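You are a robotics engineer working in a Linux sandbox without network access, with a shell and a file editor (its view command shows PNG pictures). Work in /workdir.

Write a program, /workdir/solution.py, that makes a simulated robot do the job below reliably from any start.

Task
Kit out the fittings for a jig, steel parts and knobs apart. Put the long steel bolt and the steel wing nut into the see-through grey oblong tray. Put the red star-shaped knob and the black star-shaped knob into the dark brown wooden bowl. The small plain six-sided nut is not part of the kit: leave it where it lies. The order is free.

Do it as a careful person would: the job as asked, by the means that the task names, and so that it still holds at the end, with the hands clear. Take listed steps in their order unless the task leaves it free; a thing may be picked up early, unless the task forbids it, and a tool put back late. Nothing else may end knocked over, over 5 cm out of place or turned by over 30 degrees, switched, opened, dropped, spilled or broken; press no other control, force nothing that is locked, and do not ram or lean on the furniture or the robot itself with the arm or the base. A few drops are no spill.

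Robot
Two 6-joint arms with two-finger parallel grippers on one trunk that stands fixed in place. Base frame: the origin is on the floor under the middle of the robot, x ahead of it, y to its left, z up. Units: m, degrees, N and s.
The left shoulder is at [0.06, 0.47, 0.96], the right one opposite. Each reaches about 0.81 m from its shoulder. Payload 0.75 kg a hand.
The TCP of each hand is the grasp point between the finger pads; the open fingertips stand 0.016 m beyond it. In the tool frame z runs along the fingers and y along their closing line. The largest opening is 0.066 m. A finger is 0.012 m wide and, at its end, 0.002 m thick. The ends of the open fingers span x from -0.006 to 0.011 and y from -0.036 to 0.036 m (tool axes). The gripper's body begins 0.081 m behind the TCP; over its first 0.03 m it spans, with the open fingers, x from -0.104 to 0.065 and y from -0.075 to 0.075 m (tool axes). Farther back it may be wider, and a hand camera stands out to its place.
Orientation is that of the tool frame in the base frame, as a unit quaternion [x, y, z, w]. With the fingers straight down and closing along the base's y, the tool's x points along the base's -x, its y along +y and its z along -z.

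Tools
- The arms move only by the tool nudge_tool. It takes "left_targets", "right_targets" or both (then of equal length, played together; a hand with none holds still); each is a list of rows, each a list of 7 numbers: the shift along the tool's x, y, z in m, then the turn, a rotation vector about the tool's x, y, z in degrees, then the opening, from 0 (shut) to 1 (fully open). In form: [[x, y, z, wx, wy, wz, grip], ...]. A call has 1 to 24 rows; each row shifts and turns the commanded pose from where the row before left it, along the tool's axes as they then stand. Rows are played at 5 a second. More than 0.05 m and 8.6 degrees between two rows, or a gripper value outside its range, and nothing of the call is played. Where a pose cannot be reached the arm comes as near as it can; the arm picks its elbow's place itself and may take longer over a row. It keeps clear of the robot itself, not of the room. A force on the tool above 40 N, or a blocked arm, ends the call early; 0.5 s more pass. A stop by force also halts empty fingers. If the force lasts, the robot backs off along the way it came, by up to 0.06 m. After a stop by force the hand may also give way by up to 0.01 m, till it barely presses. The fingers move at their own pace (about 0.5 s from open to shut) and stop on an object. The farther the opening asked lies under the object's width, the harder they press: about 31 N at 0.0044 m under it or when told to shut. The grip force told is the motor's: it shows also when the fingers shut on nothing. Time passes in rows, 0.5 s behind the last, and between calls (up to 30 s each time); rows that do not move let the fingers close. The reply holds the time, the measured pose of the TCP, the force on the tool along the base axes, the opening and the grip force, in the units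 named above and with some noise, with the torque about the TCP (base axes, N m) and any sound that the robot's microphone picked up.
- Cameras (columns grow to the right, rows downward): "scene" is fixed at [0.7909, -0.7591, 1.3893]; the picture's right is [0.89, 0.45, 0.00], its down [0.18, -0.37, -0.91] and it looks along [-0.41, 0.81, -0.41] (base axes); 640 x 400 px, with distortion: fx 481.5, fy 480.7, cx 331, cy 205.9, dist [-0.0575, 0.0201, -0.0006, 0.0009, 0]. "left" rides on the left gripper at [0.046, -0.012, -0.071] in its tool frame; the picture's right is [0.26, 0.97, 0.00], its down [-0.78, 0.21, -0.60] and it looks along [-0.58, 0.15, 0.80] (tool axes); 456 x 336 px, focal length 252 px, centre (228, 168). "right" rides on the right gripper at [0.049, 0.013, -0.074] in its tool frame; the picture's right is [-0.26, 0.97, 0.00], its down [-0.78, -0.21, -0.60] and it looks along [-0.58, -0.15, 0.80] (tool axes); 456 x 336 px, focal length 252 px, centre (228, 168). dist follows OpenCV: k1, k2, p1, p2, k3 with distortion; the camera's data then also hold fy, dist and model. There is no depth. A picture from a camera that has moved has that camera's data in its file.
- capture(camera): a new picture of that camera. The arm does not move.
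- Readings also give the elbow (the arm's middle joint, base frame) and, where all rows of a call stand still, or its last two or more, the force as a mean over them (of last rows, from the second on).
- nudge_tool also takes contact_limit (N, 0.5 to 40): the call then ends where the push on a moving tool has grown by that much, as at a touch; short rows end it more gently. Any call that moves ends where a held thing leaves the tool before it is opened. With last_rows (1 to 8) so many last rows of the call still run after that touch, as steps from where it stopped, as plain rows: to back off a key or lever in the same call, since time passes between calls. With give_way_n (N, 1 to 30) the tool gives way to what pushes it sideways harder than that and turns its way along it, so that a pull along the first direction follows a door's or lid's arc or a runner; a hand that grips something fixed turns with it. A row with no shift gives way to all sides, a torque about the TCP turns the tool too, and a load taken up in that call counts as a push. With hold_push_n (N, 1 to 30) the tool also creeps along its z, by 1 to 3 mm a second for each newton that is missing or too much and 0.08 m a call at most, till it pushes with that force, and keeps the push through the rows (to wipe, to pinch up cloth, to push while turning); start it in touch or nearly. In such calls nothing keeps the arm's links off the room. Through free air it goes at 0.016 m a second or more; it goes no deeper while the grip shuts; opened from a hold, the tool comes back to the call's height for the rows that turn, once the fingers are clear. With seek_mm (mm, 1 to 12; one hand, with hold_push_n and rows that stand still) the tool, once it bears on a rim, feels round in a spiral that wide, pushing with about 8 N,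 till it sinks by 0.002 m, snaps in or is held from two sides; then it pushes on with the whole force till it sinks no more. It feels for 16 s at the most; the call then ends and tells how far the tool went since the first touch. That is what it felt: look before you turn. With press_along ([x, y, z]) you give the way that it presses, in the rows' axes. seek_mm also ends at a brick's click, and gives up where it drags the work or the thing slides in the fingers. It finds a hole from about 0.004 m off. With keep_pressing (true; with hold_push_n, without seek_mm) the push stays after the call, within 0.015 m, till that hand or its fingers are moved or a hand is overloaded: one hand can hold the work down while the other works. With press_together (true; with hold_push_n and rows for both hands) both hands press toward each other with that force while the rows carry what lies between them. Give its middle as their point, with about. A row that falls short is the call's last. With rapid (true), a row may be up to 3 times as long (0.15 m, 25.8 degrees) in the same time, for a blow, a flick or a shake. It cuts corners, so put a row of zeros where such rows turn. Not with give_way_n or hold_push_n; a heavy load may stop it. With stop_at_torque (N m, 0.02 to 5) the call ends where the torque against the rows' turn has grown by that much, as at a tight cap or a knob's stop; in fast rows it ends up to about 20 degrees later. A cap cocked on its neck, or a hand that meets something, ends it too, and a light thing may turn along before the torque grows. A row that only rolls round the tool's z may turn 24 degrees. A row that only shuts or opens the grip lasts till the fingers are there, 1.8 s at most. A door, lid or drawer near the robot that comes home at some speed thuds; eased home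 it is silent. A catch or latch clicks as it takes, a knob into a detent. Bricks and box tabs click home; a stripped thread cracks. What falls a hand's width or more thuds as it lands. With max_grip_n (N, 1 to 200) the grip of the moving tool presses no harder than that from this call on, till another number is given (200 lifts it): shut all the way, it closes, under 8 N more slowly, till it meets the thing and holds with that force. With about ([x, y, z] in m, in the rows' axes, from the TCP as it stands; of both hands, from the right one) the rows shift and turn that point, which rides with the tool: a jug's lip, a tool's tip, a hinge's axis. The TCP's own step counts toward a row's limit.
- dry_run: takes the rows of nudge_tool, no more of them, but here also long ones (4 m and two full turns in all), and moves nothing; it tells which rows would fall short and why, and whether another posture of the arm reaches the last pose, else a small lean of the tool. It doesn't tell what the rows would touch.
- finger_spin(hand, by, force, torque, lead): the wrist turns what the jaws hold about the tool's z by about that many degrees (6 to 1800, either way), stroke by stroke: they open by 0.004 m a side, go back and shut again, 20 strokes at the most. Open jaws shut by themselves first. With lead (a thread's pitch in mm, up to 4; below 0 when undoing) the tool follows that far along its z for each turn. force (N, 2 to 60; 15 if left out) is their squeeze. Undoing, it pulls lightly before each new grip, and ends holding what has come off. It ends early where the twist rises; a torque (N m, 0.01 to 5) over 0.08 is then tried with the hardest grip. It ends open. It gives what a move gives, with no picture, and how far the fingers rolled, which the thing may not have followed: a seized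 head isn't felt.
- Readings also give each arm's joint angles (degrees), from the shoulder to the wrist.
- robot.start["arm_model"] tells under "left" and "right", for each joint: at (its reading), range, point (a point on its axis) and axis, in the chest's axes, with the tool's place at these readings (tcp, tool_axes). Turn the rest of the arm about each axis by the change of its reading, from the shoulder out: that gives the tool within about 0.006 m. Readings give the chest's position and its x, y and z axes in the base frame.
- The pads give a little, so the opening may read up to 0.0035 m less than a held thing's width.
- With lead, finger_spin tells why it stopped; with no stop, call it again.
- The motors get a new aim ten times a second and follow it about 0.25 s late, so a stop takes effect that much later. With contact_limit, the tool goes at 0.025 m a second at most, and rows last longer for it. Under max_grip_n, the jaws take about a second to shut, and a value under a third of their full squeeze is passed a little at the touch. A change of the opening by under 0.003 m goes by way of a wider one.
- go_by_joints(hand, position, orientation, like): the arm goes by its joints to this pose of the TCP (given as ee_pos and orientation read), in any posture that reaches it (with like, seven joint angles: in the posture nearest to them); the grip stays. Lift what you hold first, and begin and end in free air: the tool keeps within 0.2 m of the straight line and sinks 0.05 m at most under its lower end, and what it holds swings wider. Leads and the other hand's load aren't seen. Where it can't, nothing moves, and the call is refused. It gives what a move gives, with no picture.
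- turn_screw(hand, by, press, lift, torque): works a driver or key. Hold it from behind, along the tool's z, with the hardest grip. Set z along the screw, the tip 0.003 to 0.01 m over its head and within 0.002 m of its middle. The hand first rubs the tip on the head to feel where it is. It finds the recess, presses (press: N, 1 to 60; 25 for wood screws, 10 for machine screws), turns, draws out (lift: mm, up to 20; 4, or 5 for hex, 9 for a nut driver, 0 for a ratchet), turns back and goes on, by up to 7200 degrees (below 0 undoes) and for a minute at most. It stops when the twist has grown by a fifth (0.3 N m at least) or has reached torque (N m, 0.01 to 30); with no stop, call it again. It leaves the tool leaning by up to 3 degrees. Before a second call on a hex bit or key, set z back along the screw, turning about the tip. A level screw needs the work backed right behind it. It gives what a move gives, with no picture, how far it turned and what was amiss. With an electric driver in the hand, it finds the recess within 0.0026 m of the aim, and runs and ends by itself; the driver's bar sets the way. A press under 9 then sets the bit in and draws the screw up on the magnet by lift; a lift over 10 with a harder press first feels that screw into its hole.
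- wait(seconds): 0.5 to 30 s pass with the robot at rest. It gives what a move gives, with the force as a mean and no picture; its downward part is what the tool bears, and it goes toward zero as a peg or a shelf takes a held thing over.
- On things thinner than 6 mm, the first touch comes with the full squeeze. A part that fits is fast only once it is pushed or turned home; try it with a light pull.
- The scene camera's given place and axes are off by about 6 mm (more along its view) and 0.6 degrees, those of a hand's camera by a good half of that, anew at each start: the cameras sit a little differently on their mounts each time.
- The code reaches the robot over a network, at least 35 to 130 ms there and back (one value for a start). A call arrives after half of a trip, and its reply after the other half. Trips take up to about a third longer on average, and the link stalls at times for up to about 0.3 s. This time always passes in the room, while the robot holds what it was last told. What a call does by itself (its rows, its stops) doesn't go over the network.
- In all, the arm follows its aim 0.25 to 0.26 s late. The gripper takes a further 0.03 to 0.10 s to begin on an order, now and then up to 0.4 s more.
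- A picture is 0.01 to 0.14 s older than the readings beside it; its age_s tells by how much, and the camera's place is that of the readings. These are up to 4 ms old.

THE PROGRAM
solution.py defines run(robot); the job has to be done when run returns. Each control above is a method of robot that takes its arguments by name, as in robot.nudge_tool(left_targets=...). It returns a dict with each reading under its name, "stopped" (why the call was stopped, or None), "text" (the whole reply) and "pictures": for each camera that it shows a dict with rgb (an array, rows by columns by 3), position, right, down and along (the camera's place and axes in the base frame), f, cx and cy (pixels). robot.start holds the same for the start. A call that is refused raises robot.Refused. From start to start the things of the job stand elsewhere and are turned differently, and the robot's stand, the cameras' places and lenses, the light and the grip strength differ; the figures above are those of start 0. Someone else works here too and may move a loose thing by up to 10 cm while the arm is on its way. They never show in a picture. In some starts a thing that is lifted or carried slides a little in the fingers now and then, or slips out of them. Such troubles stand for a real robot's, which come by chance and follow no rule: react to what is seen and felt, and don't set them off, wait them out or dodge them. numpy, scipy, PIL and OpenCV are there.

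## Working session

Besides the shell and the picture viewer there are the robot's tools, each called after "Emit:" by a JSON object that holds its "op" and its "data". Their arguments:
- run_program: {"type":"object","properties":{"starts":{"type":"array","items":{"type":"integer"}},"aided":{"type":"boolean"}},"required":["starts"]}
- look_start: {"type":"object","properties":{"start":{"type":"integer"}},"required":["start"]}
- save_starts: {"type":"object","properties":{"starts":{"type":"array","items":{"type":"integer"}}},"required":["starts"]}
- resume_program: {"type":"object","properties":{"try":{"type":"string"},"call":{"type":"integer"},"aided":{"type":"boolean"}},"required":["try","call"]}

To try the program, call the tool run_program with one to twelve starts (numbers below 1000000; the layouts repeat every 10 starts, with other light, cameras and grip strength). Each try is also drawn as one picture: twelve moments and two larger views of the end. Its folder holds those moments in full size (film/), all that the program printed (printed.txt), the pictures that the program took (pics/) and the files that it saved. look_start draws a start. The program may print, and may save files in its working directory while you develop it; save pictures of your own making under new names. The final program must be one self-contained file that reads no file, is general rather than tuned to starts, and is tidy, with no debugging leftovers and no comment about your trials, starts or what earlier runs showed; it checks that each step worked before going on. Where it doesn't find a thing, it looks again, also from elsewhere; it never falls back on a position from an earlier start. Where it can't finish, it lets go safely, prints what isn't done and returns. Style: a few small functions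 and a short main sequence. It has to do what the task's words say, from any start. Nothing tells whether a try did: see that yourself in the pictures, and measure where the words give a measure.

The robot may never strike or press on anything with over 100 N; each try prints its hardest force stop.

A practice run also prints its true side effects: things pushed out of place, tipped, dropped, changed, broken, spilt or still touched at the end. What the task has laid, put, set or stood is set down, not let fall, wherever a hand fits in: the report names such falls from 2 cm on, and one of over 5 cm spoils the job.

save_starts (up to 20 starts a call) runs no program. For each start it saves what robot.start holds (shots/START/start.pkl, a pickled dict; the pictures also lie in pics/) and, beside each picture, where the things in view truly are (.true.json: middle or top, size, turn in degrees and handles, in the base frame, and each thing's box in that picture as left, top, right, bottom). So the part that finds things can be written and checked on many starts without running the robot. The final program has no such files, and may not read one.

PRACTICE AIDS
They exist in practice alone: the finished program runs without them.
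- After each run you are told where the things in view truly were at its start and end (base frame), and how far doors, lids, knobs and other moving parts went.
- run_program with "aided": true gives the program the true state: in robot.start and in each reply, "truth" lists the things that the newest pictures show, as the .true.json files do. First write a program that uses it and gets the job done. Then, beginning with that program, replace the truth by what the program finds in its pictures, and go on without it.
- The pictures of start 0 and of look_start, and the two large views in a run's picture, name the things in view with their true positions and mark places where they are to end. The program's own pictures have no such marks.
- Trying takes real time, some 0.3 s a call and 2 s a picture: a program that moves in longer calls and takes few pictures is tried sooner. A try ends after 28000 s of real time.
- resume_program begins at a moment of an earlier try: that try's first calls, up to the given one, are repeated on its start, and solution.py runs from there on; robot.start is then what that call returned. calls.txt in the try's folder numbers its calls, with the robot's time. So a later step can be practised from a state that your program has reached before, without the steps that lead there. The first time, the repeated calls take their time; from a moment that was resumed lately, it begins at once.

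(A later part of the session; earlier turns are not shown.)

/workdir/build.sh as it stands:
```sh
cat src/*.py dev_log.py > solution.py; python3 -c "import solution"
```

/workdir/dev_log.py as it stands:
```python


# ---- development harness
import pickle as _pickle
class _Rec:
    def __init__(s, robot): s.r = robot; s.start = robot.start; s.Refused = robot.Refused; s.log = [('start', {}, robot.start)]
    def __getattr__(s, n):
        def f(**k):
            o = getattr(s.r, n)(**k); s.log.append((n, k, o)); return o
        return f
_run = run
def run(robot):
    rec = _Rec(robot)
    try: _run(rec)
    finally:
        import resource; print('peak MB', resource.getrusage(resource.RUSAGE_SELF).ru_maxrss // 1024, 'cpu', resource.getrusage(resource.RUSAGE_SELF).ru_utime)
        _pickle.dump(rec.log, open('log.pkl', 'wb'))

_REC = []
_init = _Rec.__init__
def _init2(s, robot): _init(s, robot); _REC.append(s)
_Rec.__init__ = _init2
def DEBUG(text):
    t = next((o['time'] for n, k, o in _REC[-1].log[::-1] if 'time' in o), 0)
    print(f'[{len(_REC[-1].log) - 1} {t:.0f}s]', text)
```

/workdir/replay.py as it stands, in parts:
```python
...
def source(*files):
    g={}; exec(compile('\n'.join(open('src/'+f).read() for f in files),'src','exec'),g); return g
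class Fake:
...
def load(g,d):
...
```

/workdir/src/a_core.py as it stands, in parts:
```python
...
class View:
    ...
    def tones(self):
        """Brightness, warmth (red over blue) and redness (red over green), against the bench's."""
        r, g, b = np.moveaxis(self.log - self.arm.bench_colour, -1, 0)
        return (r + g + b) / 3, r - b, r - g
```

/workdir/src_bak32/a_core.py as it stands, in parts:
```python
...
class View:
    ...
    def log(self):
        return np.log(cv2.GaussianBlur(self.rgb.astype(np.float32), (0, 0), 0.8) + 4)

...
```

View /workdir/v/a.png

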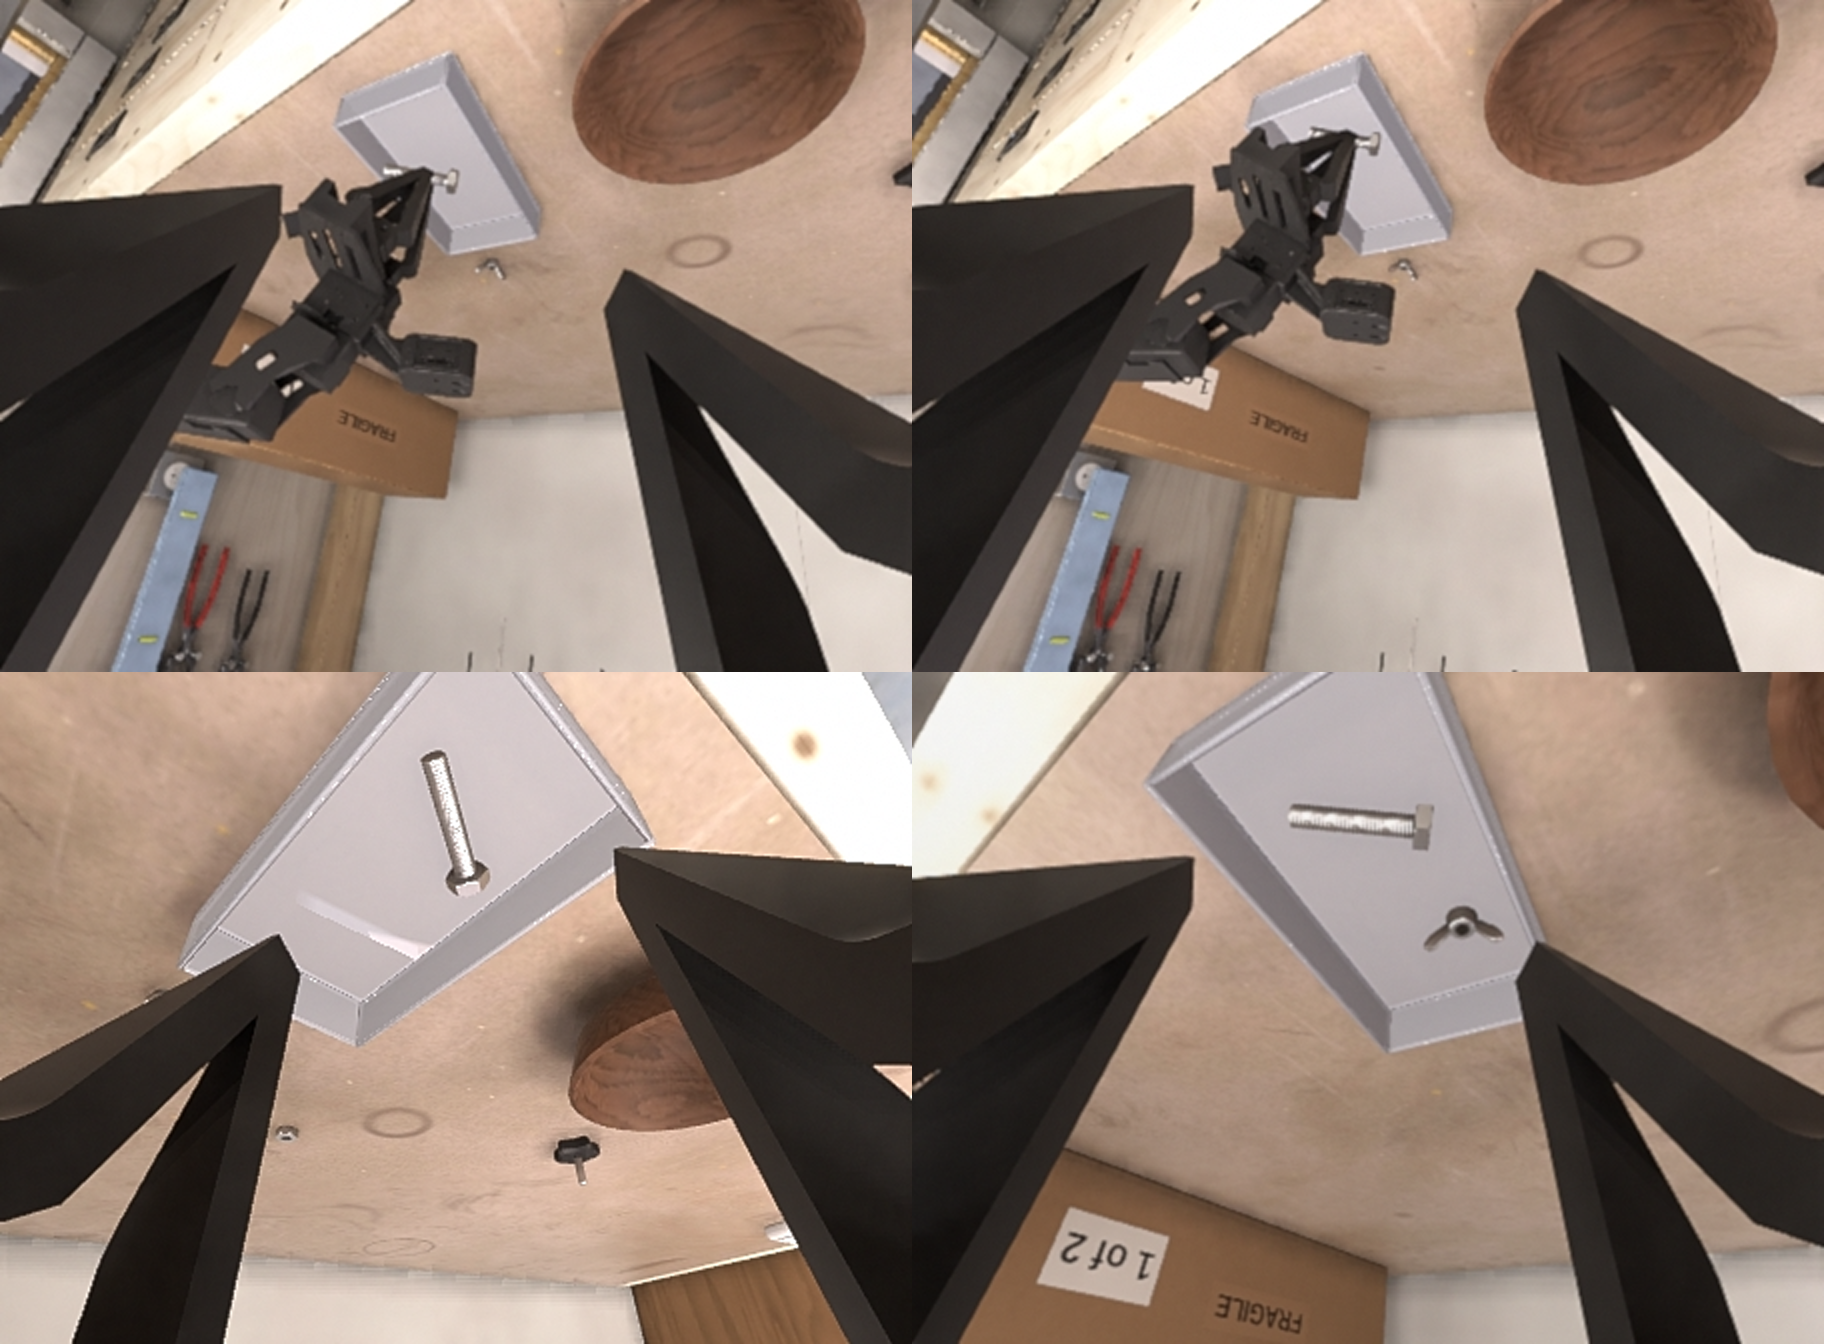

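Emit:
{"op": "run_program", "data": {"starts": [74,75,76,77,78]}}

```text
start 74: the program ran to its end; ended at 267 s after 198 calls; force stops 0; side effects: none; picture: runs/034_start74/film.png
truly, at the start (base frame, m): bolt middle [0.411, -0.401, 0.939], turned -48.0 degrees; clear parts tray middle [0.453, -0.252, 0.947], turned -153.0 degrees; wing nut middle [0.612, -0.248, 0.94], turned 146.0 degrees; star knob middle [0.369, 0.186, 0.95], turned -131.0 degrees; turned walnut bowl middle [0.406, -0.033, 0.957], turned -16.0 degrees; star knob middle [0.504, 0.178, 0.95], turned 10.0 degrees; spare bar lamp middle [0.527, 0.667, 0.941], turned -172.0 degrees; nut middle [0.607, -0.1, 0.934], turned -180.0 degrees
truly, at the end (base frame, m): bolt middle [0.473, -0.283, 0.942], turned 23.0 degrees; clear parts tray middle [0.452, -0.253, 0.947], turned -153.0 degrees; wing nut middle [0.453, -0.231, 0.943], turned -148.0 degrees; star knob middle [0.416, -0.035, 0.956], turned -119.0 degrees; turned walnut bowl middle [0.406, -0.033, 0.957], turned -18.0 degrees; star knob middle [0.398, -0.01, 0.968], turned 1.0 degrees; nut middle [0.607, -0.1, 0.934], turned -180.0 degrees; spare bar lamp middle [0.527, 0.667, 0.941], turned -172.0 degrees
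truly, parts that move: end chest top drawer slides from 0 (shut) to 420 (open) mm: 0 at the start, 0 to 0 on the way, 0 at the end; end chest second drawer slides from 0 (shut) to 420 (open) mm: 0 at the start, 0 to 0 on the way, 0 at the end
The bolt is in the tray.
The wing nut is in the tray.
The red knob is in the bowl.
The black knob is in the bowl.

start 75: the program ran to its end; ended at 266 s after 212 calls; force stops 0; side effects: none; picture: runs/034_start75/film.png
truly, at the start (base frame, m): bolt middle [0.474, -0.334, 0.939], turned -48.0 degrees; clear parts tray middle [0.519, -0.082, 0.948], turned 93.0 degrees; wing nut middle [0.544, -0.295, 0.94], turned 58.0 degrees; star knob middle [0.553, 0.295, 0.95], turned -166.0 degrees; turned walnut bowl middle [0.488, 0.073, 0.957], turned -99.0 degrees; star knob middle [0.631, 0.297, 0.95], turned 116.0 degrees
truly, at the end (base frame, m): bolt middle [0.473, -0.073, 0.942], turned 44.0 degrees; clear parts tray middle [0.519, -0.082, 0.948], turned 93.0 degrees; wing nut middle [0.516, -0.081, 0.943], turned 40.0 degrees; star knob middle [0.494, 0.068, 0.956], turned 173.0 degrees; turned walnut bowl middle [0.488, 0.073, 0.957], turned -99.0 degrees; star knob middle [0.47, 0.093, 0.963], turned 91.0 degrees
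truly, parts that move: end chest top drawer slides from 0 (shut) to 420 (open) mm: 0 at the start, 0 to 0 on the way, 0 at the end; end chest second drawer slides from 0 (shut) to 420 (open) mm: 0 at the start, 0 to 0 on the way, 0 at the end
bolt: the tray is not where it was
bolt: the tray is not where it was
The bolt is in the tray.
The wing nut is in the tray.
The red knob is in the bowl.
The black knob is in the bowl.

start 76: the program ran to its end; ended at 269 s after 208 calls; force stops 0; side effects: none; picture: runs/034_start76/film.png
truly, at the start (base frame, m): bolt middle [0.369, -0.3, 0.939], turned -121.0 degrees; clear parts tray middle [0.404, -0.151, 0.948], turned -58.0 degrees; wing nut middle [0.566, -0.245, 0.94], turned -49.0 degrees; star knob middle [0.375, 0.218, 0.95], turned -40.0 degrees; turned walnut bowl middle [0.379, 0.03, 0.957], turned -180.0 degrees; star knob middle [0.479, 0.15, 0.95], turned 14.0 degrees; nut middle [0.559, -0.05, 0.934], turned -180.0 degrees
truly, at the end (base frame, m): bolt middle [0.376, -0.177, 0.942], turned -135.0 degrees; clear parts tray middle [0.409, -0.157, 0.948], turned -57.0 degrees; wing nut middle [0.437, -0.137, 0.943], turned 38.0 degrees; star knob middle [0.393, 0.028, 0.956], turned -65.0 degrees; turned walnut bowl middle [0.378, 0.03, 0.957], turned 180.0 degrees; star knob middle [0.363, 0.052, 0.965], turned 19.0 degrees; nut middle [0.559, -0.05, 0.934], turned -180.0 degrees
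truly, parts that move: end chest top drawer slides from 0 (shut) to 420 (open) mm: 0 at the start, 0 to 0 on the way, 0 at the end
red knob: it is not where it was
The bolt is in the tray.
The wing nut is in the tray.
The red knob is in the bowl.
The black knob is in the bowl.

start 77: the program ran to its end; ended at 260 s after 193 calls; force stops 0; side effects: none; picture: runs/034_start77/film.png
truly, at the start (base frame, m): bolt middle [0.455, -0.292, 0.939], turned 153.0 degrees; clear parts tray middle [0.448, -0.049, 0.947], turned 170.0 degrees; wing nut middle [0.6, -0.167, 0.94], turned 6.0 degrees; star knob middle [0.512, 0.36, 0.95], turned -39.0 degrees; turned walnut bowl middle [0.506, 0.142, 0.957], turned 93.0 degrees; star knob middle [0.745, 0.245, 0.95], turned -26.0 degrees
truly, at the end (base frame, m): bolt middle [0.439, -0.083, 0.942], turned -136.0 degrees; clear parts tray middle [0.448, -0.049, 0.947], turned 170.0 degrees; wing nut middle [0.454, -0.011, 0.943], turned 28.0 degrees; star knob middle [0.519, 0.131, 0.956], turned -59.0 degrees; turned walnut bowl middle [0.506, 0.142, 0.957], turned 93.0 degrees; star knob middle [0.493, 0.158, 0.961], turned -18.0 degrees; end chest top drawer middle [0.514, -0.38, 0.785], slid to 0.0 (shut 0.0, open 0.42)
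truly, parts that move: end chest top drawer slides from 0 (shut) to 420 (open) mm: 0 at the start, 0 to 0 on the way, 0 at the end; end chest second drawer slides from 0 (shut) to 420 (open) mm: 0 at the start, 0 to 0 on the way, 0 at the end; end chest third drawer slides from 0 (shut) to 420 (open) mm: 0 at the start, 0 to 0 on the way, 0 at the end
The bolt is in the tray.
The wing nut is in the tray.
The red knob is in the bowl.
The black knob is in the bowl.

start 78: the program ran to its end; ended at 259 s after 214 calls; force stops 1, the hardest at 40 N; side effects: none; picture: runs/034_start78/film.png
truly, at the start (base frame, m): bolt middle [0.485, -0.358, 0.939], turned -124.0 degrees; clear parts tray middle [0.403, -0.12, 0.948], turned -120.0 degrees; wing nut middle [0.424, -0.275, 0.94], turned -156.0 degrees; star knob middle [0.368, 0.223, 0.95], turned -146.0 degrees; turned walnut bowl middle [0.533, 0.088, 0.957], turned 84.0 degrees; star knob middle [0.622, 0.282, 0.95], turned 10.0 degrees; spare bar lamp middle [0.527, 0.767, 0.941], turned -172.0 degrees
truly, at the end (base frame, m): bolt middle [0.431, -0.141, 0.942], turned -139.0 degrees; clear parts tray middle [0.402, -0.121, 0.948], turned -120.0 degrees; star knob middle [0.541, 0.076, 0.956], turned -143.0 degrees; turned walnut bowl middle [0.533, 0.088, 0.957], turned 84.0 degrees; star knob middle [0.524, 0.11, 0.964], turned 8.0 degrees
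truly, parts that move: end chest top drawer slides from 0 (shut) to 420 (open) mm: 0 at the start, 0 to 0 on the way, 0 at the end; end chest second drawer slides from 0 (shut) to 420 (open) mm: 0 at the start, 0 to 0 on the way, 0 at the end
bolt: it is not where it was
The bolt is in the tray.
The wing nut is in the tray.
The red knob is in the bowl.
The black knob is in the bowl.
```

```bash
cd /workdir && sh build.sh && cat replay.py | head -70
```

```text
import pickle,sys,time,glob
import numpy as np
np.set_printoptions(suppress=True,precision=2,linewidth=170)
def source(*files):
    g={}; exec(compile('\n'.join(open('src/'+f).read() for f in files),'src','exec'),g); return g
class Fake:
    def __init__(s,start): s.start=start
    def capture(s,camera): return s.next
def load(g,d):
    L=pickle.load(open(d+'/log.pkl','rb')); rb=Fake(L[0][2])
    arms={h:g['Arm'](rb,h) for h in('right','left')}; V=[]; T={}
    for i,(n,k,o) in enumerate(L[1:]):
        if 'left_ee_pos' in o:
            for a in arms.values(): a.reply=o
        if n=='capture' and k['camera']!='scene':
            rb.next=o; v=g['View'](arms[k['camera']],*([arms['left' if k['camera']=='right' else 'right']] if len(V)>=16 and arms['left'].tips is not None else [])); v.truth=[t for t in o.get('truth',[]) if 'size' in t]; v.call=i+1; V.append(v)
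    return arms,V
RUNS=[f'runs/005_start{s}' for s in (0,1,2,3,5,6,7,8,9,14)]
def loadcal(g,d):
    arms,V=load(g,d)
    for h,(e,t,b) in pickle.load(open(d+'/cal.pkl','rb')).items(): arms[h].errors,arms[h].tips,arms[h].bench_colour=e,t,b
    return load2(g,d,arms)
def load2(g,d,arms):
    L=pickle.load(open(d+'/log.pkl','rb')); rb=arms['left'].robot; V=[]
    for i,(n,k,o) in enumerate(L[1:]):
        if 'left_ee_pos' in o:
            for a in arms.values(): a.reply=o
        if n=='capture' and k['camera']!='scene':
            rb.next=o; v=g['View'](arms[k['camera']],*([arms['left' if k['camera']=='right' else 'right']] if len(V)>=16 and arms['left'].tips is not None else [])); v.truth=[t for t in o.get('truth',[]) if 'size' in t]; v.call=i+1; V.append(v)
    return arms,V
```

Emit:
{"op": "run_program", "data": {"starts": [70,75,78,64], "aided": true}}

```text
start 70: the program ran to its end; ended at 269 s after 211 calls; force stops 0; side effects: none; picture: runs/035_start70/film.png
truly, at the start (base frame, m): bolt middle [0.497, -0.342, 0.939], turned -45.0 degrees; clear parts tray middle [0.593, -0.165, 0.947], turned -107.0 degrees; wing nut middle [0.574, -0.279, 0.94], turned 99.0 degrees; star knob middle [0.459, 0.195, 0.95], turned -117.0 degrees; turned walnut bowl middle [0.522, 0.053, 0.957], turned -168.0 degrees; star knob middle [0.733, 0.202, 0.95], turned 113.0 degrees; spare bar lamp middle [0.528, 0.667, 0.941], turned -172.0 degrees
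truly, at the end (base frame, m): bolt middle [0.552, -0.16, 0.942], turned 52.0 degrees; clear parts tray middle [0.593, -0.165, 0.947], turned -107.0 degrees; wing nut middle [0.596, -0.154, 0.943], turned 32.0 degrees; star knob middle [0.527, 0.042, 0.956], turned -135.0 degrees; turned walnut bowl middle [0.522, 0.053, 0.957], turned -168.0 degrees; star knob middle [0.516, 0.079, 0.963], turned 70.0 degrees
truly, parts that move: narrow chest top drawer slides from 0 (shut) to 420 (open) mm: 0 at the start, 0 to 0 on the way, 0 at the end
o left err [-0.7  0.5 -2.5] turn 0.5 D 0.563 F [13.0, -17.1, 14.6] open 0.0658 
[192 245s]    go right err [ 1.1  6.6 -4.9] turn 0.7 D 0.564 F [-21.3, -14.4, -11.4] open 0.0656 
[193 246s]    go right err [1.7 1.3 0.8] turn 0.4 D 0.564 F [19.3, 12.7, 8.1] open 0.0656 
[194 246s]   follow tray [ 1.3  0.6 -2.1  0. ] 0.93/0.9
[194 246s]   inside bolt 0 [ 0.546 -0.159  0.935  0.002] 0.50/1.0 [array([ 0., -0.,  0.])]
[194 246s]   way left [0.38 0.07 1.17] gap 0.172
[195 248s]    go left err [-1.1  0.4  2.2] turn 0.9 D 0.530 F [11.9, -15.5, 10.2] open 0.0658 
[196 249s]    go left err [ 0.7 -0.1 -0.1] turn 0.4 D 0.530 F [1.4, -0.5, 5.7] open 0.0658 
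[197 250s]    go right err [ 0.7 -1.6  0.5] turn 0.2 D 0.572 F [-22.5, -12.7, -9.0] open 0.0656 
[198 250s]   follow tray [-2.6  0.6  2.9  0. ] 0.94/0.7
[198 250s]   inside wing nut 0 [ 0.594 -0.149  0.499  0.002] 0.55/1.0 [array([0., 0., 0.])]
[198 250s]   way right [ 0.33 -0.13  1.23] gap 0.103
[199 253s]    go right err [-3.8  4.   1. ] turn 1.0 D 0.554 F [-0.4, -0.8, -11.1] open 0.0656 
[200 254s]    go right err [-0.3  2.2  0.9] turn 0.6 D 0.554 F [11.5, 16.9, 16.2] open 0.0656 
[201 256s]    go left err [ 0.1 -0.8 -2.1] turn 1.6 D 0.579 F [-19.0, 15.9, -12.7] open 0.0658 
[202 257s]    go left err [-1.3 -1.3 -0.1] turn 0.5 D 0.579 F [-0.6, 0.2, -5.7] open 0.0658 
[203 257s]   follow bowl [-0.5  0.5  0.   0. ] 0.81/0.9
[203 257s]   inside red knob 1 [0.504 0.052 1.22  0.01 ] 0.75/0.7 [array([-17.,   1.,  14.])]
[203 257s]   peeps True
[203 257s]   way right [ 0.34 -0.11  1.23] gap 0.115
[204 259s]    go right err [ 2.4  1.3 -3.6] turn 0.4 D 0.564 F [-9.6, -14.5, -19.1] open 0.0656 
[205 260s]    go left err [ 2.2  0.6 -0.1] turn 0.5 D 0.564 F [21.1, -16.5, 9.3] open 0.0658 
[206 260s]   follow bowl [ 0.5 -0.5  0.   0. ] 0.79/0.9
[206 260s]   inside black knob 0 [0.52  0.076 0.    0.01 ] 0.88/1.0 [array([1., 0., 0.])]
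[207 263s]    go right err [ 3.2 -4.  10.4] turn 1.0 D 0.473 F [11.6, 6.3, 9.5] open 0.0656 
[208 264s]    go right err [ 1.2  0.8 -0.6] turn 0.5 D 0.473 F [11.7, 5.1, 11.3] open 0.0656 
[209 267s]    go left err [-1.2  7.5  8. ] turn 3.8 D 0.476 F [10.9, -6.4, 7.5] open 0.0658 
[210 268s]    go left err [ 3.2 -1.  -2.5] turn 0.6 D 0.476 F [-9.9, 4.8, -10.0] open 0.0658 
[211 269s]    go left err [-1.8  0.9  2.7] turn 0.2 D 0.476 F [9.3, -4.0, 4.0] open 0.0658 
The bolt is in the tray.
The wing nut is in the tray.
The red knob is in the bowl.
The black knob is in the bowl.
peak MB 291 cpu 35.748937

start 75: the program ran to its end; ended at 587 s after 433 calls; force stops 0; side effects: none; picture: runs/035_start75/film.png
truly, at the start (base frame, m): bolt middle [0.474, -0.334, 0.939], turned -48.0 degrees; clear parts tray middle [0.519, -0.082, 0.948], turned 93.0 degrees; wing nut middle [0.544, -0.295, 0.94], turned 58.0 degrees; star knob middle [0.553, 0.295, 0.95], turned -166.0 degrees; turned walnut bowl middle [0.488, 0.073, 0.957], turned -99.0 degrees; star knob middle [0.631, 0.297, 0.95], turned 116.0 degrees
truly, at the end (base frame, m): bolt middle [0.435, -0.383, 0.939], turned -65.0 degrees; clear parts tray middle [0.519, -0.082, 0.948], turned 93.0 degrees; wing nut middle [0.479, -0.07, 0.943], turned 62.0 degrees; star knob middle [0.499, 0.068, 0.956], turned 169.0 degrees; turned walnut bowl middle [0.488, 0.073, 0.957], turned -99.0 degrees; star knob middle [0.469, 0.091, 0.962], turned 100.0 degrees
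truly, parts that move: end chest top drawer slides from 0 (shut) to 420 (open) mm: 0 at the start, 0 to 0 on the way, 0 at the end; end chest second drawer slides from 0 (shut) to 420 (open) mm: 0 at the start, 0 to 0 on the way, 0 at the end
-0.8  6.2 25.2] turn 7.9 D 0.565 F [-23.2, -2.1, -12.4] open 0.0658 
[414 557s]    go left err [ 0.9  0.4 -2.4] turn 0.5 D 0.565 F [-25.6, 0.0, -14.0] open 0.0658 
bolt: the bolt is nowhere to be seen
[415 557s]   way left [0.26 0.16 1.28] gap 0.094
[416 562s]    go left err [-16.5  -4.7  10.7] turn 2.8 D 0.555 F [-5.8, 12.7, -23.0] open 0.0658 
[417 563s]    go left err [-1.3  2.   4.1] turn 1.1 D 0.555 F [6.6, -14.3, 20.4] open 0.0658 
[418 564s]    go left err [ 0.7 -1.6 -5.3] turn 1.3 D 0.555 F [-1.2, 5.1, -6.2] open 0.0658 
[419 566s]    go right err [ 1.5  0.7 -0.5] turn 1.5 D 0.569 F [18.9, 19.4, 8.3] open 0.0657 
[420 567s]    go right err [-0.3  0.4 -0.4] turn 0.4 D 0.569 F [-7.7, -9.1, -10.8] open 0.0657 
[421 567s]   follow tray [-0.   0.  -0.7  0. ] 0.92/0.8
[421 567s]   inside wing nut 0 [ 0.483 -0.074  1.097  0.002] 0.67/1.0 [array([ 0., -0.,  0.])]
[421 567s]   inside wing nut 1 [ 0.552 -0.071  1.596  0.002] 0.37/1.0 [array([71.,  2., -2.])]
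[421 567s]   way right [ 0.31 -0.12  1.23] gap 0.123
[422 571s]    go right err [-4.1  3.3  2.3] turn 0.7 D 0.556 F [0.1, -2.1, -11.1] open 0.0657 
[423 572s]    go right err [-0.2  0.6 -0.3] turn 0.5 D 0.556 F [10.0, 14.8, 17.1] open 0.0657 
[424 574s]    go left err [  4.8  -2.7 -12.2] turn 1.5 D 0.578 F [-21.8, 19.2, -13.9] open 0.0658 
[425 575s]    go left err [ 0.9 -3.  -2.5] turn 0.3 D 0.578 F [23.4, -22.6, 13.2] open 0.0658 
[426 575s]   follow bowl [-0.5  0.   0.   0. ] 0.84/0.9
[426 575s]   inside red knob 1 [0.497 0.066 2.518 0.01 ] 0.78/1.0 [array([ 0., -1., 14.])]
[426 575s]   peeps True
[426 575s]   way right [ 0.3  -0.11  1.23] gap 0.132
[427 578s]    go right err [ 0.5 -0.7 -0.7] turn 0.2 D 0.556 F [11.8, 15.3, 15.8] open 0.0657 
[428 578s]    go left err [-1.8  0.1  0.8] turn 0.2 D 0.563 F [19.8, -19.4, 11.0] open 0.0658 
[429 578s]   follow bowl [0.5 0.  0.  0. ] 0.83/1.0
[429 578s]   inside black knob 0 [0.481 0.08  0.    0.01 ] 0.86/1.0 [array([-1.,  1.,  0.])]
[430 582s]    go right err [ 3.9 -5.4 -2. ] turn 1.7 D 0.479 F [8.4, 5.3, 5.5] open 0.0657 
[431 583s]    go right err [ 1.8  1.8 -4.4] turn 0.9 D 0.479 F [-9.9, -6.0, -12.3] open 0.0657 
[432 586s]    go left err [-2.   2.6  3.1] turn 2.2 D 0.473 F [11.5, -7.9, 7.9] open 0.0658 
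[433 586s]    go left err [ 1.2 -2.2 -2. ] turn 0.2 D 0.473 F [1.0, -0.1, 9.0] open 0.0658 
NOT DONE: the bolt was not seen in the tray.
The wing nut is in the tray.
The red knob is in the bowl.
The black knob is in the bowl.
peak MB 416 cpu 87.484809

start 78: the program ran to its end; ended at 244 s after 199 calls; force stops 0; side effects: none; picture: runs/035_start78/film.png
truly, at the start (base frame, m): bolt middle [0.485, -0.358, 0.939], turned -124.0 degrees; clear parts tray middle [0.403, -0.12, 0.948], turned -120.0 degrees; wing nut middle [0.424, -0.275, 0.94], turned -156.0 degrees; star knob middle [0.368, 0.223, 0.95], turned -146.0 degrees; turned walnut bowl middle [0.533, 0.088, 0.957], turned 84.0 degrees; star knob middle [0.622, 0.282, 0.95], turned 10.0 degrees; spare bar lamp middle [0.527, 0.767, 0.941], turned -172.0 degrees
truly, at the end (base frame, m): bolt middle [0.439, -0.151, 0.942], turned -143.0 degrees; clear parts tray middle [0.412, -0.133, 0.948], turned -119.0 degrees; wing nut middle [0.4, -0.114, 0.943], turned -132.0 degrees; star knob middle [0.54, 0.086, 0.956], turned -120.0 degrees; turned walnut bowl middle [0.533, 0.088, 0.957], turned 83.0 degrees; star knob middle [0.519, 0.103, 0.969], turned -7.0 degrees
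truly, parts that move: end chest top drawer slides from 0 (shut) to 420 (open) mm: 0 at the start, 0 to 0 on the way, 0 at the end; end chest second drawer slides from 0 (shut) to 420 (open) mm: 0 at the start, 0 to 0 on the way, 0 at the end
0 219s]    go left err [-1.3 -9.1 -4.3] turn 1.1 D 0.563 F [0.4, 0.5, -9.9] open 0.066 
[181 220s]    go left err [-0.9 -1.6  2.8] turn 0.5 D 0.563 F [8.8, -20.1, 18.7] open 0.066 
[182 222s]    go right err [-1.2  2.4 -1. ] turn 1.1 D 0.573 F [-16.6, -15.5, -11.0] open 0.0655 
[183 223s]    go right err [ 0.6  0.1 -2.4] turn 0.4 D 0.573 F [19.9, 18.6, 10.8] open 0.0655 
[184 223s]   follow tray [ 0.  -1.3 -0.4  0. ] 0.94/0.7
[184 223s]   inside bolt 0 [ 4.400e-01 -1.470e-01  3.816e+00  2.000e-03] 0.66/1.0 [array([ 4., -5.,  0.])]
[184 223s]   inside bolt 0 [ 0.367 -0.118  0.1    0.002] 0.37/0.7 [array([-63.,  26.,   0.])]
[184 223s]   way left [0.25 0.1  1.22] gap 0.130
[185 225s]    go left err [-0.3  1.7  1.7] turn 0.2 D 0.535 F [8.3, -14.2, 16.2] open 0.066 
[186 226s]    go right err [ 2.5  0.1 -0.1] turn 0.7 D 0.569 F [18.6, 20.1, 11.0] open 0.0655 
[187 227s]    go right err [ 0.7 -0.3 -0.1] turn 0.3 D 0.569 F [11.2, 11.3, 1.9] open 0.0655 
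[188 227s]   follow tray [2.6 0.  0.  0. ] 0.94/0.8
[188 227s]   inside wing nut 0 [ 0.397 -0.112  0.822  0.002] 0.58/1.0 [array([0., 0., 0.])]
[188 227s]   way right [ 0.35 -0.1   1.23] gap 0.088
[189 230s]    go right err [ 1.   1.6 -3.2] turn 0.5 D 0.574 F [5.9, 7.8, 2.9] open 0.0655 
[190 232s]    go left err [ 0.6 -7.2 -8.1] turn 1.5 D 0.565 F [-21.5, 18.0, -12.9] open 0.066 
[191 234s]    go left err [ 3.  -2.3 -0.8] turn 0.3 D 0.565 F [22.4, -20.1, 10.4] open 0.066 
[192 234s]   follow bowl [0. 0. 0. 0.] 0.81/0.9
[192 234s]   inside red knob 1 [0.524 0.07  2.293 0.01 ] 0.64/0.3 [array([-11., -18.,  14.])]
[192 234s]   peeps True
[192 234s]   way right [ 0.34 -0.09  1.23] gap 0.134
[193 235s]    go right err [-3.2 -0.8  0.9] turn 0.3 D 0.574 F [-0.6, -0.8, -9.0] open 0.0655 
[194 236s]    go left err [ 1.3 -0.2  1.8] turn 0.3 D 0.553 F [19.3, -16.0, 8.0] open 0.066 
[195 236s]   follow bowl [0.5 0.  0.  0. ] 0.81/1.0
[195 236s]   inside black knob 0 [0.523 0.098 0.    0.01 ] 0.90/1.0 [array([ 1., -1.,  0.])]
[196 239s]    go right err [-2.7  2.3  1.3] turn 1.6 D 0.474 F [11.6, 7.4, 7.9] open 0.0655 
[197 240s]    go right err [ 1.1 -1.3  0.1] turn 0.3 D 0.474 F [10.8, 7.3, 9.9] open 0.0655 
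[198 243s]    go left err [-3.3  0.6  2.9] turn 1.5 D 0.476 F [12.2, -7.4, 8.5] open 0.066 
[199 244s]    go left err [ 2.9 -0.6 -3.6] turn 0.6 D 0.476 F [2.2, 0.1, 8.4] open 0.066 
The bolt is in the tray.
The wing nut is in the tray.
The red knob is in the bowl.
The black knob is in the bowl.
peak MB 288 cpu 35.049444

start 64: the program ran to its end; ended at 239 s after 189 calls; force stops 1, the hardest at 40 N; side effects: none; picture: runs/035_start64/film.png
truly, at the start (base frame, m): bolt middle [0.411, -0.401, 0.939], turned -48.0 degrees; clear parts tray middle [0.453, -0.252, 0.947], turned -153.0 degrees; wing nut middle [0.612, -0.248, 0.94], turned 146.0 degrees; star knob middle [0.369, 0.185, 0.95], turned -131.0 degrees; turned walnut bowl middle [0.406, -0.033, 0.957], turned -17.0 degrees; star knob middle [0.504, 0.178, 0.95], turned 10.0 degrees; spare bar lamp middle [0.528, 0.667, 0.941], turned -172.0 degrees; nut middle [0.607, -0.1, 0.934], turned 180.0 degrees
truly, at the end (base frame, m): bolt middle [0.471, -0.283, 0.942], turned 24.0 degrees; clear parts tray middle [0.452, -0.253, 0.947], turned -154.0 degrees; wing nut middle [0.453, -0.228, 0.943], turned -148.0 degrees; star knob middle [0.415, -0.042, 0.956], turned -127.0 degrees; turned walnut bowl middle [0.405, -0.033, 0.957], turned -17.0 degrees; star knob middle [0.39, -0.014, 0.964], turned 24.0 degrees; nut middle [0.607, -0.1, 0.934], turned 180.0 degrees
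truly, parts that move: end chest top drawer slides from 0 (shut) to 420 (open) mm: 0 at the start, 0 to 0 on the way, 0 at the end; end chest second drawer slides from 0 (shut) to 420 (open) mm: 0 at the start, 0 to 0 on the way, 0 at the end

[169 212s]    go left err [-1.3 -1.5 -8.8] turn 1.2 D 0.560 F [1.7, -2.8, -4.5] open 0.0662 
[170 213s]    go left err [-0.7 -1.9  3.1] turn 0.4 D 0.560 F [-0.2, -0.7, -8.0] open 0.0662 
[171 216s]    go right err [-10.    3.6   3.1] turn 1.9 D 0.526 F [-18.8, -8.2, -11.7] open 0.0659 
[172 217s]    go right err [1.5 0.4 0.4] turn 0.6 D 0.526 F [-11.8, -4.4, -3.6] open 0.0659 
[173 217s]   follow tray [-0.6 -0.6  0.   0. ] 0.95/0.7
[173 217s]   inside bolt 0 [ 0.457 -0.292  0.424  0.002] 0.59/1.0 [array([-0., -1.,  0.])]
[173 217s]   way left [0.29 0.   1.2 ] gap 0.168
[174 219s]    go left err [-0.5  0.1  5.7] turn 1.1 D 0.569 F [-2.2, 1.7, -9.7] open 0.0662 
[175 220s]    go left err [ 1.9 -0.1 -4. ] turn 1.0 D 0.569 F [-4.2, 9.1, -6.6] open 0.0662 
[176 221s]    go right err [ 1.4 -2.9 -2.8] turn 0.4 D 0.537 F [-17.8, -11.8, -11.1] open 0.0659 
[177 221s]   follow tray [0.  1.9 0.  0. ] 0.96/0.9
[177 221s]   inside wing nut 0 [ 0.446 -0.234  0.55   0.002] 0.48/1.0 [array([-0.,  0.,  0.])]
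[177 221s]   way left [0.24 0.16 1.23] gap 0.143
[178 224s]    go left err [ 4.7 -0.9  8. ] turn 1.0 D 0.511 F [6.2, -12.6, 12.0] open 0.0662 
[179 225s]    go left err [-0.1 -0.6  1.4] turn 0.5 D 0.511 F [7.2, -9.9, 12.3] open 0.0662 
[180 227s]    go right err [ 6.2  1.7 -4.5] turn 0.6 D 0.570 F [-12.0, -15.8, -9.0] open 0.0659 
[181 227s]   follow bowl [ 1.4 -3.6  0.   0. ] 0.81/0.8
[181 227s]   inside red knob 0 [ 0.411 -0.051  0.     0.01 ] 0.76/1.0 [array([  5., -10.,   0.])]
[181 227s]   peeps True
[181 227s]   way left [0.23 0.18 1.23] gap 0.145
[182 229s]    go left err [1.2 1.2 1.1] turn 0.2 D 0.502 F [6.8, -10.7, 11.2] open 0.0662 
[183 230s]    go right err [ 3.5  0.1 -2.3] turn 0.3 D 0.570 F [15.3, 19.9, 5.8] open 0.0659 
[184 230s]   follow bowl [0. 0. 0. 0.] 0.83/0.9
[184 230s]   inside black knob 0 [ 0.391 -0.022  0.     0.01 ] 0.82/1.0 [array([1., 7., 0.])]
[185 234s]    go right err [-8.4 -2.4  9.1] turn 2.8 D 0.475 F [12.3, 6.9, 8.8] open 0.0659 
[186 234s]    go right err [ 2.3 -0.5 -2.4] turn 0.8 D 0.475 F [-12.1, -5.0, -13.5] open 0.0659 
[187 236s]    go right err [-0.6  0.7  3. ] turn 0.8 D 0.475 F [12.8, 6.2, 12.4] open 0.0659 
[188 238s]    go left err [0.3 3.6 2.9] turn 1.6 D 0.476 F [-1.3, -0.5, 3.0] open 0.0662 
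[189 239s]    go left err [0.1 0.1 0.5] turn 0.1 D 0.476 F [-9.8, 5.9, -12.7] open 0.0662 
The bolt is in the tray.
The wing nut is in the tray.
The red knob is in the bowl.
The black knob is in the bowl.
peak MB 289 cpu 34.633073
```

```bash
cd /workdir && grep -v "    go " runs/035_start75/printed.txt | cut -c1-150 | head -120
```

```text
[34 45s] extent 0.440 -0.582 0.518
[34 45s]   cand tray 0 [ 0.519 -0.086  0.05   0.   ] 0.86/2.5
[34 45s]   cand bowl 0 [0.493 0.069 0.    0.   ] 0.92/3.0
[34 45s]   cand red knob 0 [0.561 0.289 0.    0.   ] 0.83/2.8
[34 45s]   cand black knob 0 [0.639 0.289 0.    0.   ] 0.78/3.0
[34 45s]   cand nut 0 [ 0.659 -0.006  0.     0.   ] 0.78/2.6
[34 45s]   cand wing nut 0 [ 0.547 -0.3    1.073  0.   ] 0.76/1.9
[34 45s]   cand bolt 0 [ 0.473 -0.334  5.436  0.   ] 0.62/3.0
[34 45s]  grasp bolt right margin 3 tilt 18 heading -47 yaw 311 open 0.066 D 0.452
[34 45s]   way left [0.33 0.1  1.21] gap 0.251
[41 64s]   follow tray [ 1.3  0.  -2.1  0. ] 0.95/1.0
[42 64s]   follow bolt [ 2.7  0.4 -1.4  0. ] 0.62/1.0
[44 66s]   follow tray [0.  1.3 0.4 0. ] 0.95/1.0
[45 66s]   follow bolt [ 2.2 -2.7  0.   0. ] -0.00/1.0
bolt: it is not where it was
[48 71s]   way left [ 0.31 -0.06  1.13] gap 0.175
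[53 78s]   way left [ 0.31 -0.06  1.13] gap 0.212
[56 81s]   way left [ 0.31 -0.06  1.13] gap 0.195
[59 85s]   way left [ 0.29 -0.04  1.16] gap 0.188
[64 91s]   way left [ 0.29 -0.04  1.16] gap 0.187
[67 94s]   way left [ 0.29 -0.04  1.16] gap 0.164
[70 98s]   way left [ 0.46 -0.05  1.1 ] gap 0.122
[75 105s]   way left [ 0.46 -0.05  1.1 ] gap 0.187
[80 110s]   way left [ 0.46 -0.05  1.1 ] gap 0.049
[83 115s]   way left [0.28 0.1  1.21] gap 0.136
[90 124s]   way left [0.28 0.1  1.21] gap 0.136
[92 127s]   way left [0.28 0.1  1.21] gap 0.081
[96 132s]   way left [0.33 0.1  1.21] gap 0.070
[100 137s]   way left [0.33 0.1  1.21] gap 0.138
[103 141s]   way left [0.33 0.1  1.21] gap 0.057
[106 146s]   way left [0.46 0.09 1.16] gap 0.059
[111 153s]   way left [0.46 0.09 1.16] gap 0.165
[114 157s]   way left [0.4  0.13 1.2 ] gap 0.084
[119 164s]   inside bolt 0 [ 0.568 -0.077  0.025  0.002] 0.34/1.0 []
[119 164s]   way right [ 0.28 -0.1   1.21] gap 0.135
[124 172s]   way right [ 0.28 -0.1   1.21] gap 0.079
[128 176s]   way right [ 0.28 -0.1   1.21] gap 0.078
[131 180s]   way right [ 0.46 -0.09  1.16] gap 0.132
[137 188s]   way right [ 0.4  -0.12  1.21] gap 0.082
[141 193s]   way right [ 0.4  -0.12  1.21] gap 0.081
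[144 198s]   way right [0.29 0.04 1.16] gap 0.187
[150 206s]   way right [0.29 0.04 1.16] gap 0.162
[153 209s]   way right [0.29 0.04 1.16] gap 0.161
[156 213s]   way right [0.46 0.05 1.11] gap 0.139
[161 220s]   way right [0.46 0.05 1.11] gap 0.052
[164 223s]   way right [0.46 0.05 1.11] gap 0.052
bolt: the bolt is nowhere to be seen
[167 228s]  grasp wing nut right margin 3 tilt 18 heading 59 yaw 61 open 0.066 D 0.506
[167 228s]   way left [0.29 0.14 1.27] gap 0.061
[173 240s]   follow tray [ 0.   0.  -1.4  0. ] 0.95/1.0
[174 240s]   follow wing nut [-1. -1.  0.  0.] 0.78/1.0
[176 243s]   follow tray [0.  1.3 0.7 0. ] 0.95/1.0
[177 243s]   follow wing nut [ 0.   0.5 -1.4  0. ] 0.76/1.0
[179 245s]   follow tray [-25.7   2.6  -0.7   0. ] 0.57/1.0
[179 245s]   cand tray 0 [ 0.492 -0.084  0.031  0.   ] 0.56/1.0
wing nut: the tray is not where it was
[182 250s]  grasp wing nut right margin 3 tilt 14 heading 59 yaw 60 open 0.066 D 0.515
[182 250s]   way left [0.31 0.11 1.21] gap 0.344
[187 256s]   follow tray [27.  -1.3  0.   0. ] 0.95/1.0
[187 256s]   cand tray 0 [ 0.52  -0.086  0.05   0.   ] 0.95/1.0
wing nut: the tray is not where it was
[187 256s]  grasp wing nut right margin 3 tilt 18 heading 59 yaw 60 open 0.066 D 0.505
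[187 256s]   way left [0.34 0.1  1.21] gap 0.331
[191 260s]   follow tray [ 0.6  0.  -0.4  0. ] 0.95/1.0
[192 260s]   follow wing nut [0.5 0.5 0.  0. ] 0.79/1.0
[194 263s]   follow tray [0. 0. 0. 0.] 0.95/1.0
[195 263s]   follow wing nut [-0.5 -0.5  0.   0. ] 0.76/1.0
[197 265s]   follow tray [0.  0.  1.4 0. ] 0.95/1.0
[198 265s]   follow wing nut [0. 0. 0. 0.] 0.72/1.0
[201 268s]   follow tray [0.6 0.  0.  0. ] 0.95/1.0
[202 268s]   follow wing nut [-0.5 -0.5 -1.4  0. ] 0.77/1.0
[203 271s]  gripped wing nut 0.0119 29.3 at [ 3.8  0.3 11.2]
[203 271s]  release cost 6.5 tilt 16 load [-0.037  0.01   0.013] bottom 0.004 D 0.560 back 0.000 wide 0.002
[203 271s]   way left [0.34 0.1  1.21] gap 0.107
[208 279s]   follow tray [ 0.  -5.1 -1.4  0. ] 0.83/0.9
[212 283s]   follow tray [ 1.3 -5.1 -0.4  0. ] 0.98/0.5
[217 290s]   way left [0.3  0.12 1.22] gap 0.136
[223 296s]   follow tray [ 0.  -1.3 -1.1  0. ] 0.93/0.8
[223 296s]   inside wing nut 0 [ 0.483 -0.073  1.072  0.002] 0.68/1.0 [array([-1.,  2.,  2.])]
[223 296s]   inside wing nut 1 [ 0.55  -0.074  1.645  0.002] 0.38/1.0 [array([69.,  1., -0.])]
[223 296s]  grasp red knob left margin 3 tilt 14 heading -20 yaw 0 open 0.066 D 0.523
[223 296s]   way right [ 0.31 -0.12  1.21] gap 0.118
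[230 308s]   follow bowl [-2.7 -3.2  0.   0. ] 0.94/1.0
[231 308s]   follow red knob [-0.6  0.   0.   0. ] 0.85/1.0
[233 310s]   follow bowl [-1.8 -3.2  0.   0. ] 0.93/1.0
[234 310s]   follow red knob [0. 0. 0. 0.] 0.86/1.0
[236 312s]   follow bowl [-2.3 -2.7  0.   0. ] 0.94/1.0
[237 312s]   follow red knob [0.  0.6 0.  0. ] 0.87/1.0
[241 316s]   follow bowl [-2.3 -2.7  0.   0. ] 0.94/1.0
[242 316s]   follow red knob [0. 0. 0. 0.] 0.86/1.0
[243 319s]  gripped red knob 0.0066 28.7 at [2.2 0.1 7.3]
[243 319s]  release cost 14.8 tilt 24 load [ 0.016 -0.015  0.025] bottom 0.009 D 0.561 back 0.010 wide 0.020
[243 319s]   way right [ 0.31 -0.12  1.21] gap 0.134
[247 328s]   follow bowl [-0.9 -1.8  0.   0. ] 0.89/1.0
[250 331s]   follow bowl [0. 0. 0. 0.] 0.85/0.6
[254 337s]   way right [ 0.32 -0.13  1.22] gap 0.133
[257 339s]   follow bowl [-3.6  0.5  0.   0. ] 0.90/0.8
[257 339s]   inside red knob 0 [0.496 0.067 0.    0.01 ] 0.91/1.0 [array([-13.,  11.,  10.])]
[257 339s]   peeps True
[257 339s]  grasp black knob left margin 3 tilt 22 heading -17 yaw 0 open 0.066 D 0.563
[257 339s]   way right [ 0.31 -0.12  1.21] gap 0.135
[262 347s]   follow bowl [ 0.9 -3.2  0.   0. ] 0.85/1.0
[263 347s]   follow black knob [-0.6  0.   0.   0. ] 0.86/1.0
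[265 350s]   follow bowl [ 0.9 -3.6  0.   0. ] 0.84/1.0
[266 350s]   follow black knob [0. 0. 0. 0.] 0.84/1.0
[268 352s]   follow bowl [ 1.4 -3.2  0.   0. ] 0.84/1.0
[269 352s]   follow black knob [-0.6  0.   0.   0. ] 0.84/1.0
[278 361s]   follow bowl [ 1.8 -3.2  0.   0. ] 0.81/1.0
[279 361s]   follow black knob [0. 0. 0. 0.] 0.83/1.0
[280 363s]  gripped black knob 0.0067 29.4 at [1.6 0.6 5.9]
[280 363s]  release cost 21.5 tilt 32 load [-0.022  0.018  0.036] bottom 0.020 D 0.486 back 0.000 wide -0.002
[280 363s]   way right [ 0.31 -0.12  1.21] gap 0.137
[284 373s]   follow bowl [ 0.5 -3.6  0.   0. ] 0.78/1.0
[287 377s]   follow bowl [2.3 3.6 0.  0. ] 0.72/0.8
[291 384s]   way right [ 0.3  -0.11  1.22] gap 0.133
[296 388s]   follow bowl [ 1.4 -0.5  0.   0. ] 0.83/0.9
[296 388s]   inside black knob 0 [0.482 0.078 0.    0.01 ] 0.88/1.0 [array([ 13., -11.,  10.])]
[296 388s]   way left rest gap 0.312
[301 397s]   way left [ 0.31 -0.06  1.13] gap 0.211
[306 405s]   way left [ 0.31 -0.06  1.13] gap 0.195
```

```bash
cd /workdir && grep -h extent runs/*/printed.txt | awk '{print $4}' | sort | uniq -c | tr '\n' ';'; echo; grep -H extent runs/*/printed.txt | awk '{print $1,$4,$5,$6}' | awk '$2>0.345 || $2<0.31' ; cat > x1.py <<'EOF'
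from replay import *
import cv2
g=source('a_core.py','b_calib.py','c_see.py','d_bench.py','e_job.py'); g['DEBUG']=print
def survey_views(d):
    L=pickle.load(open(d+'/log.pkl','rb')); rb=Fake(L[0][2])
    arms={h:g['Arm'](rb,h) for h in('right','left')}; V=[]
    for i,(n,k,o) in enumerate(L[1:]):
        if 'left_ee_pos' in o:
            for a in arms.values(): a.reply=o
        if n=='capture' and k['camera']!='scene':
            rb.next=o; a=arms[k['camera']]; V.append(g['View'](a))
            a.bench_colour=np.median(np.vstack([v.log()[v.on_bench] for v in V if v.arm is a]),0)
            if len(V)==16: break
    return L,rb,arms,V
if __name__=='__main__':
    L,rb,arms,V=survey_views(sys.argv[1])
    g['calibrate'](list(arms.values()),V)
    print(g['extent'](V))
    ims=[]
    for v in V:
        light,warmth,_=v.tones()
        plain=(v.on_bench & (abs(warmth - 0.02) < 0.11) & (abs(light + 0.1) < 0.4))
        im=v.rgb[...,::-1].copy(); im[~plain&v.on_bench]=im[~plain&v.on_bench]*[.5,1,.5]
        ims.append(im)
    cv2.imwrite('v/a.png',np.vstack([np.hstack(ims[i:i+4]) for i in range(0,16,4)]))
    cv2.imwrite('v/b.png',np.max([g['bare_bench'](v) for v in V],0).astype(np.uint8)*255)
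EOF
python3 x1.py runs/035_start75
```

```text
      1 0.322;      1 0.326;      1 0.327;      7 0.329;      5 0.330;     15 0.331;      3 0.335;     13 0.336;     22 0.338;      4 0.339;      1 0.340;      2 0.438;      4 0.440;      1 0.441;
runs/009_start25/printed.txt:[34 0.441 -0.586 0.518
runs/010_start35/printed.txt:[34 0.440 -0.581 0.523
runs/012_start45/printed.txt:[34 0.440 -0.581 0.518
runs/014_start5/printed.txt:[34 0.438 -0.584 0.520
runs/021_start15/printed.txt:[34 0.440 -0.578 0.523
runs/022_start5/printed.txt:[34 0.438 -0.584 0.520
runs/035_start75/printed.txt:[34 0.440 -0.582 0.518
(np.float32(0.4395), np.float32(-0.5825), np.float32(0.5185))
```

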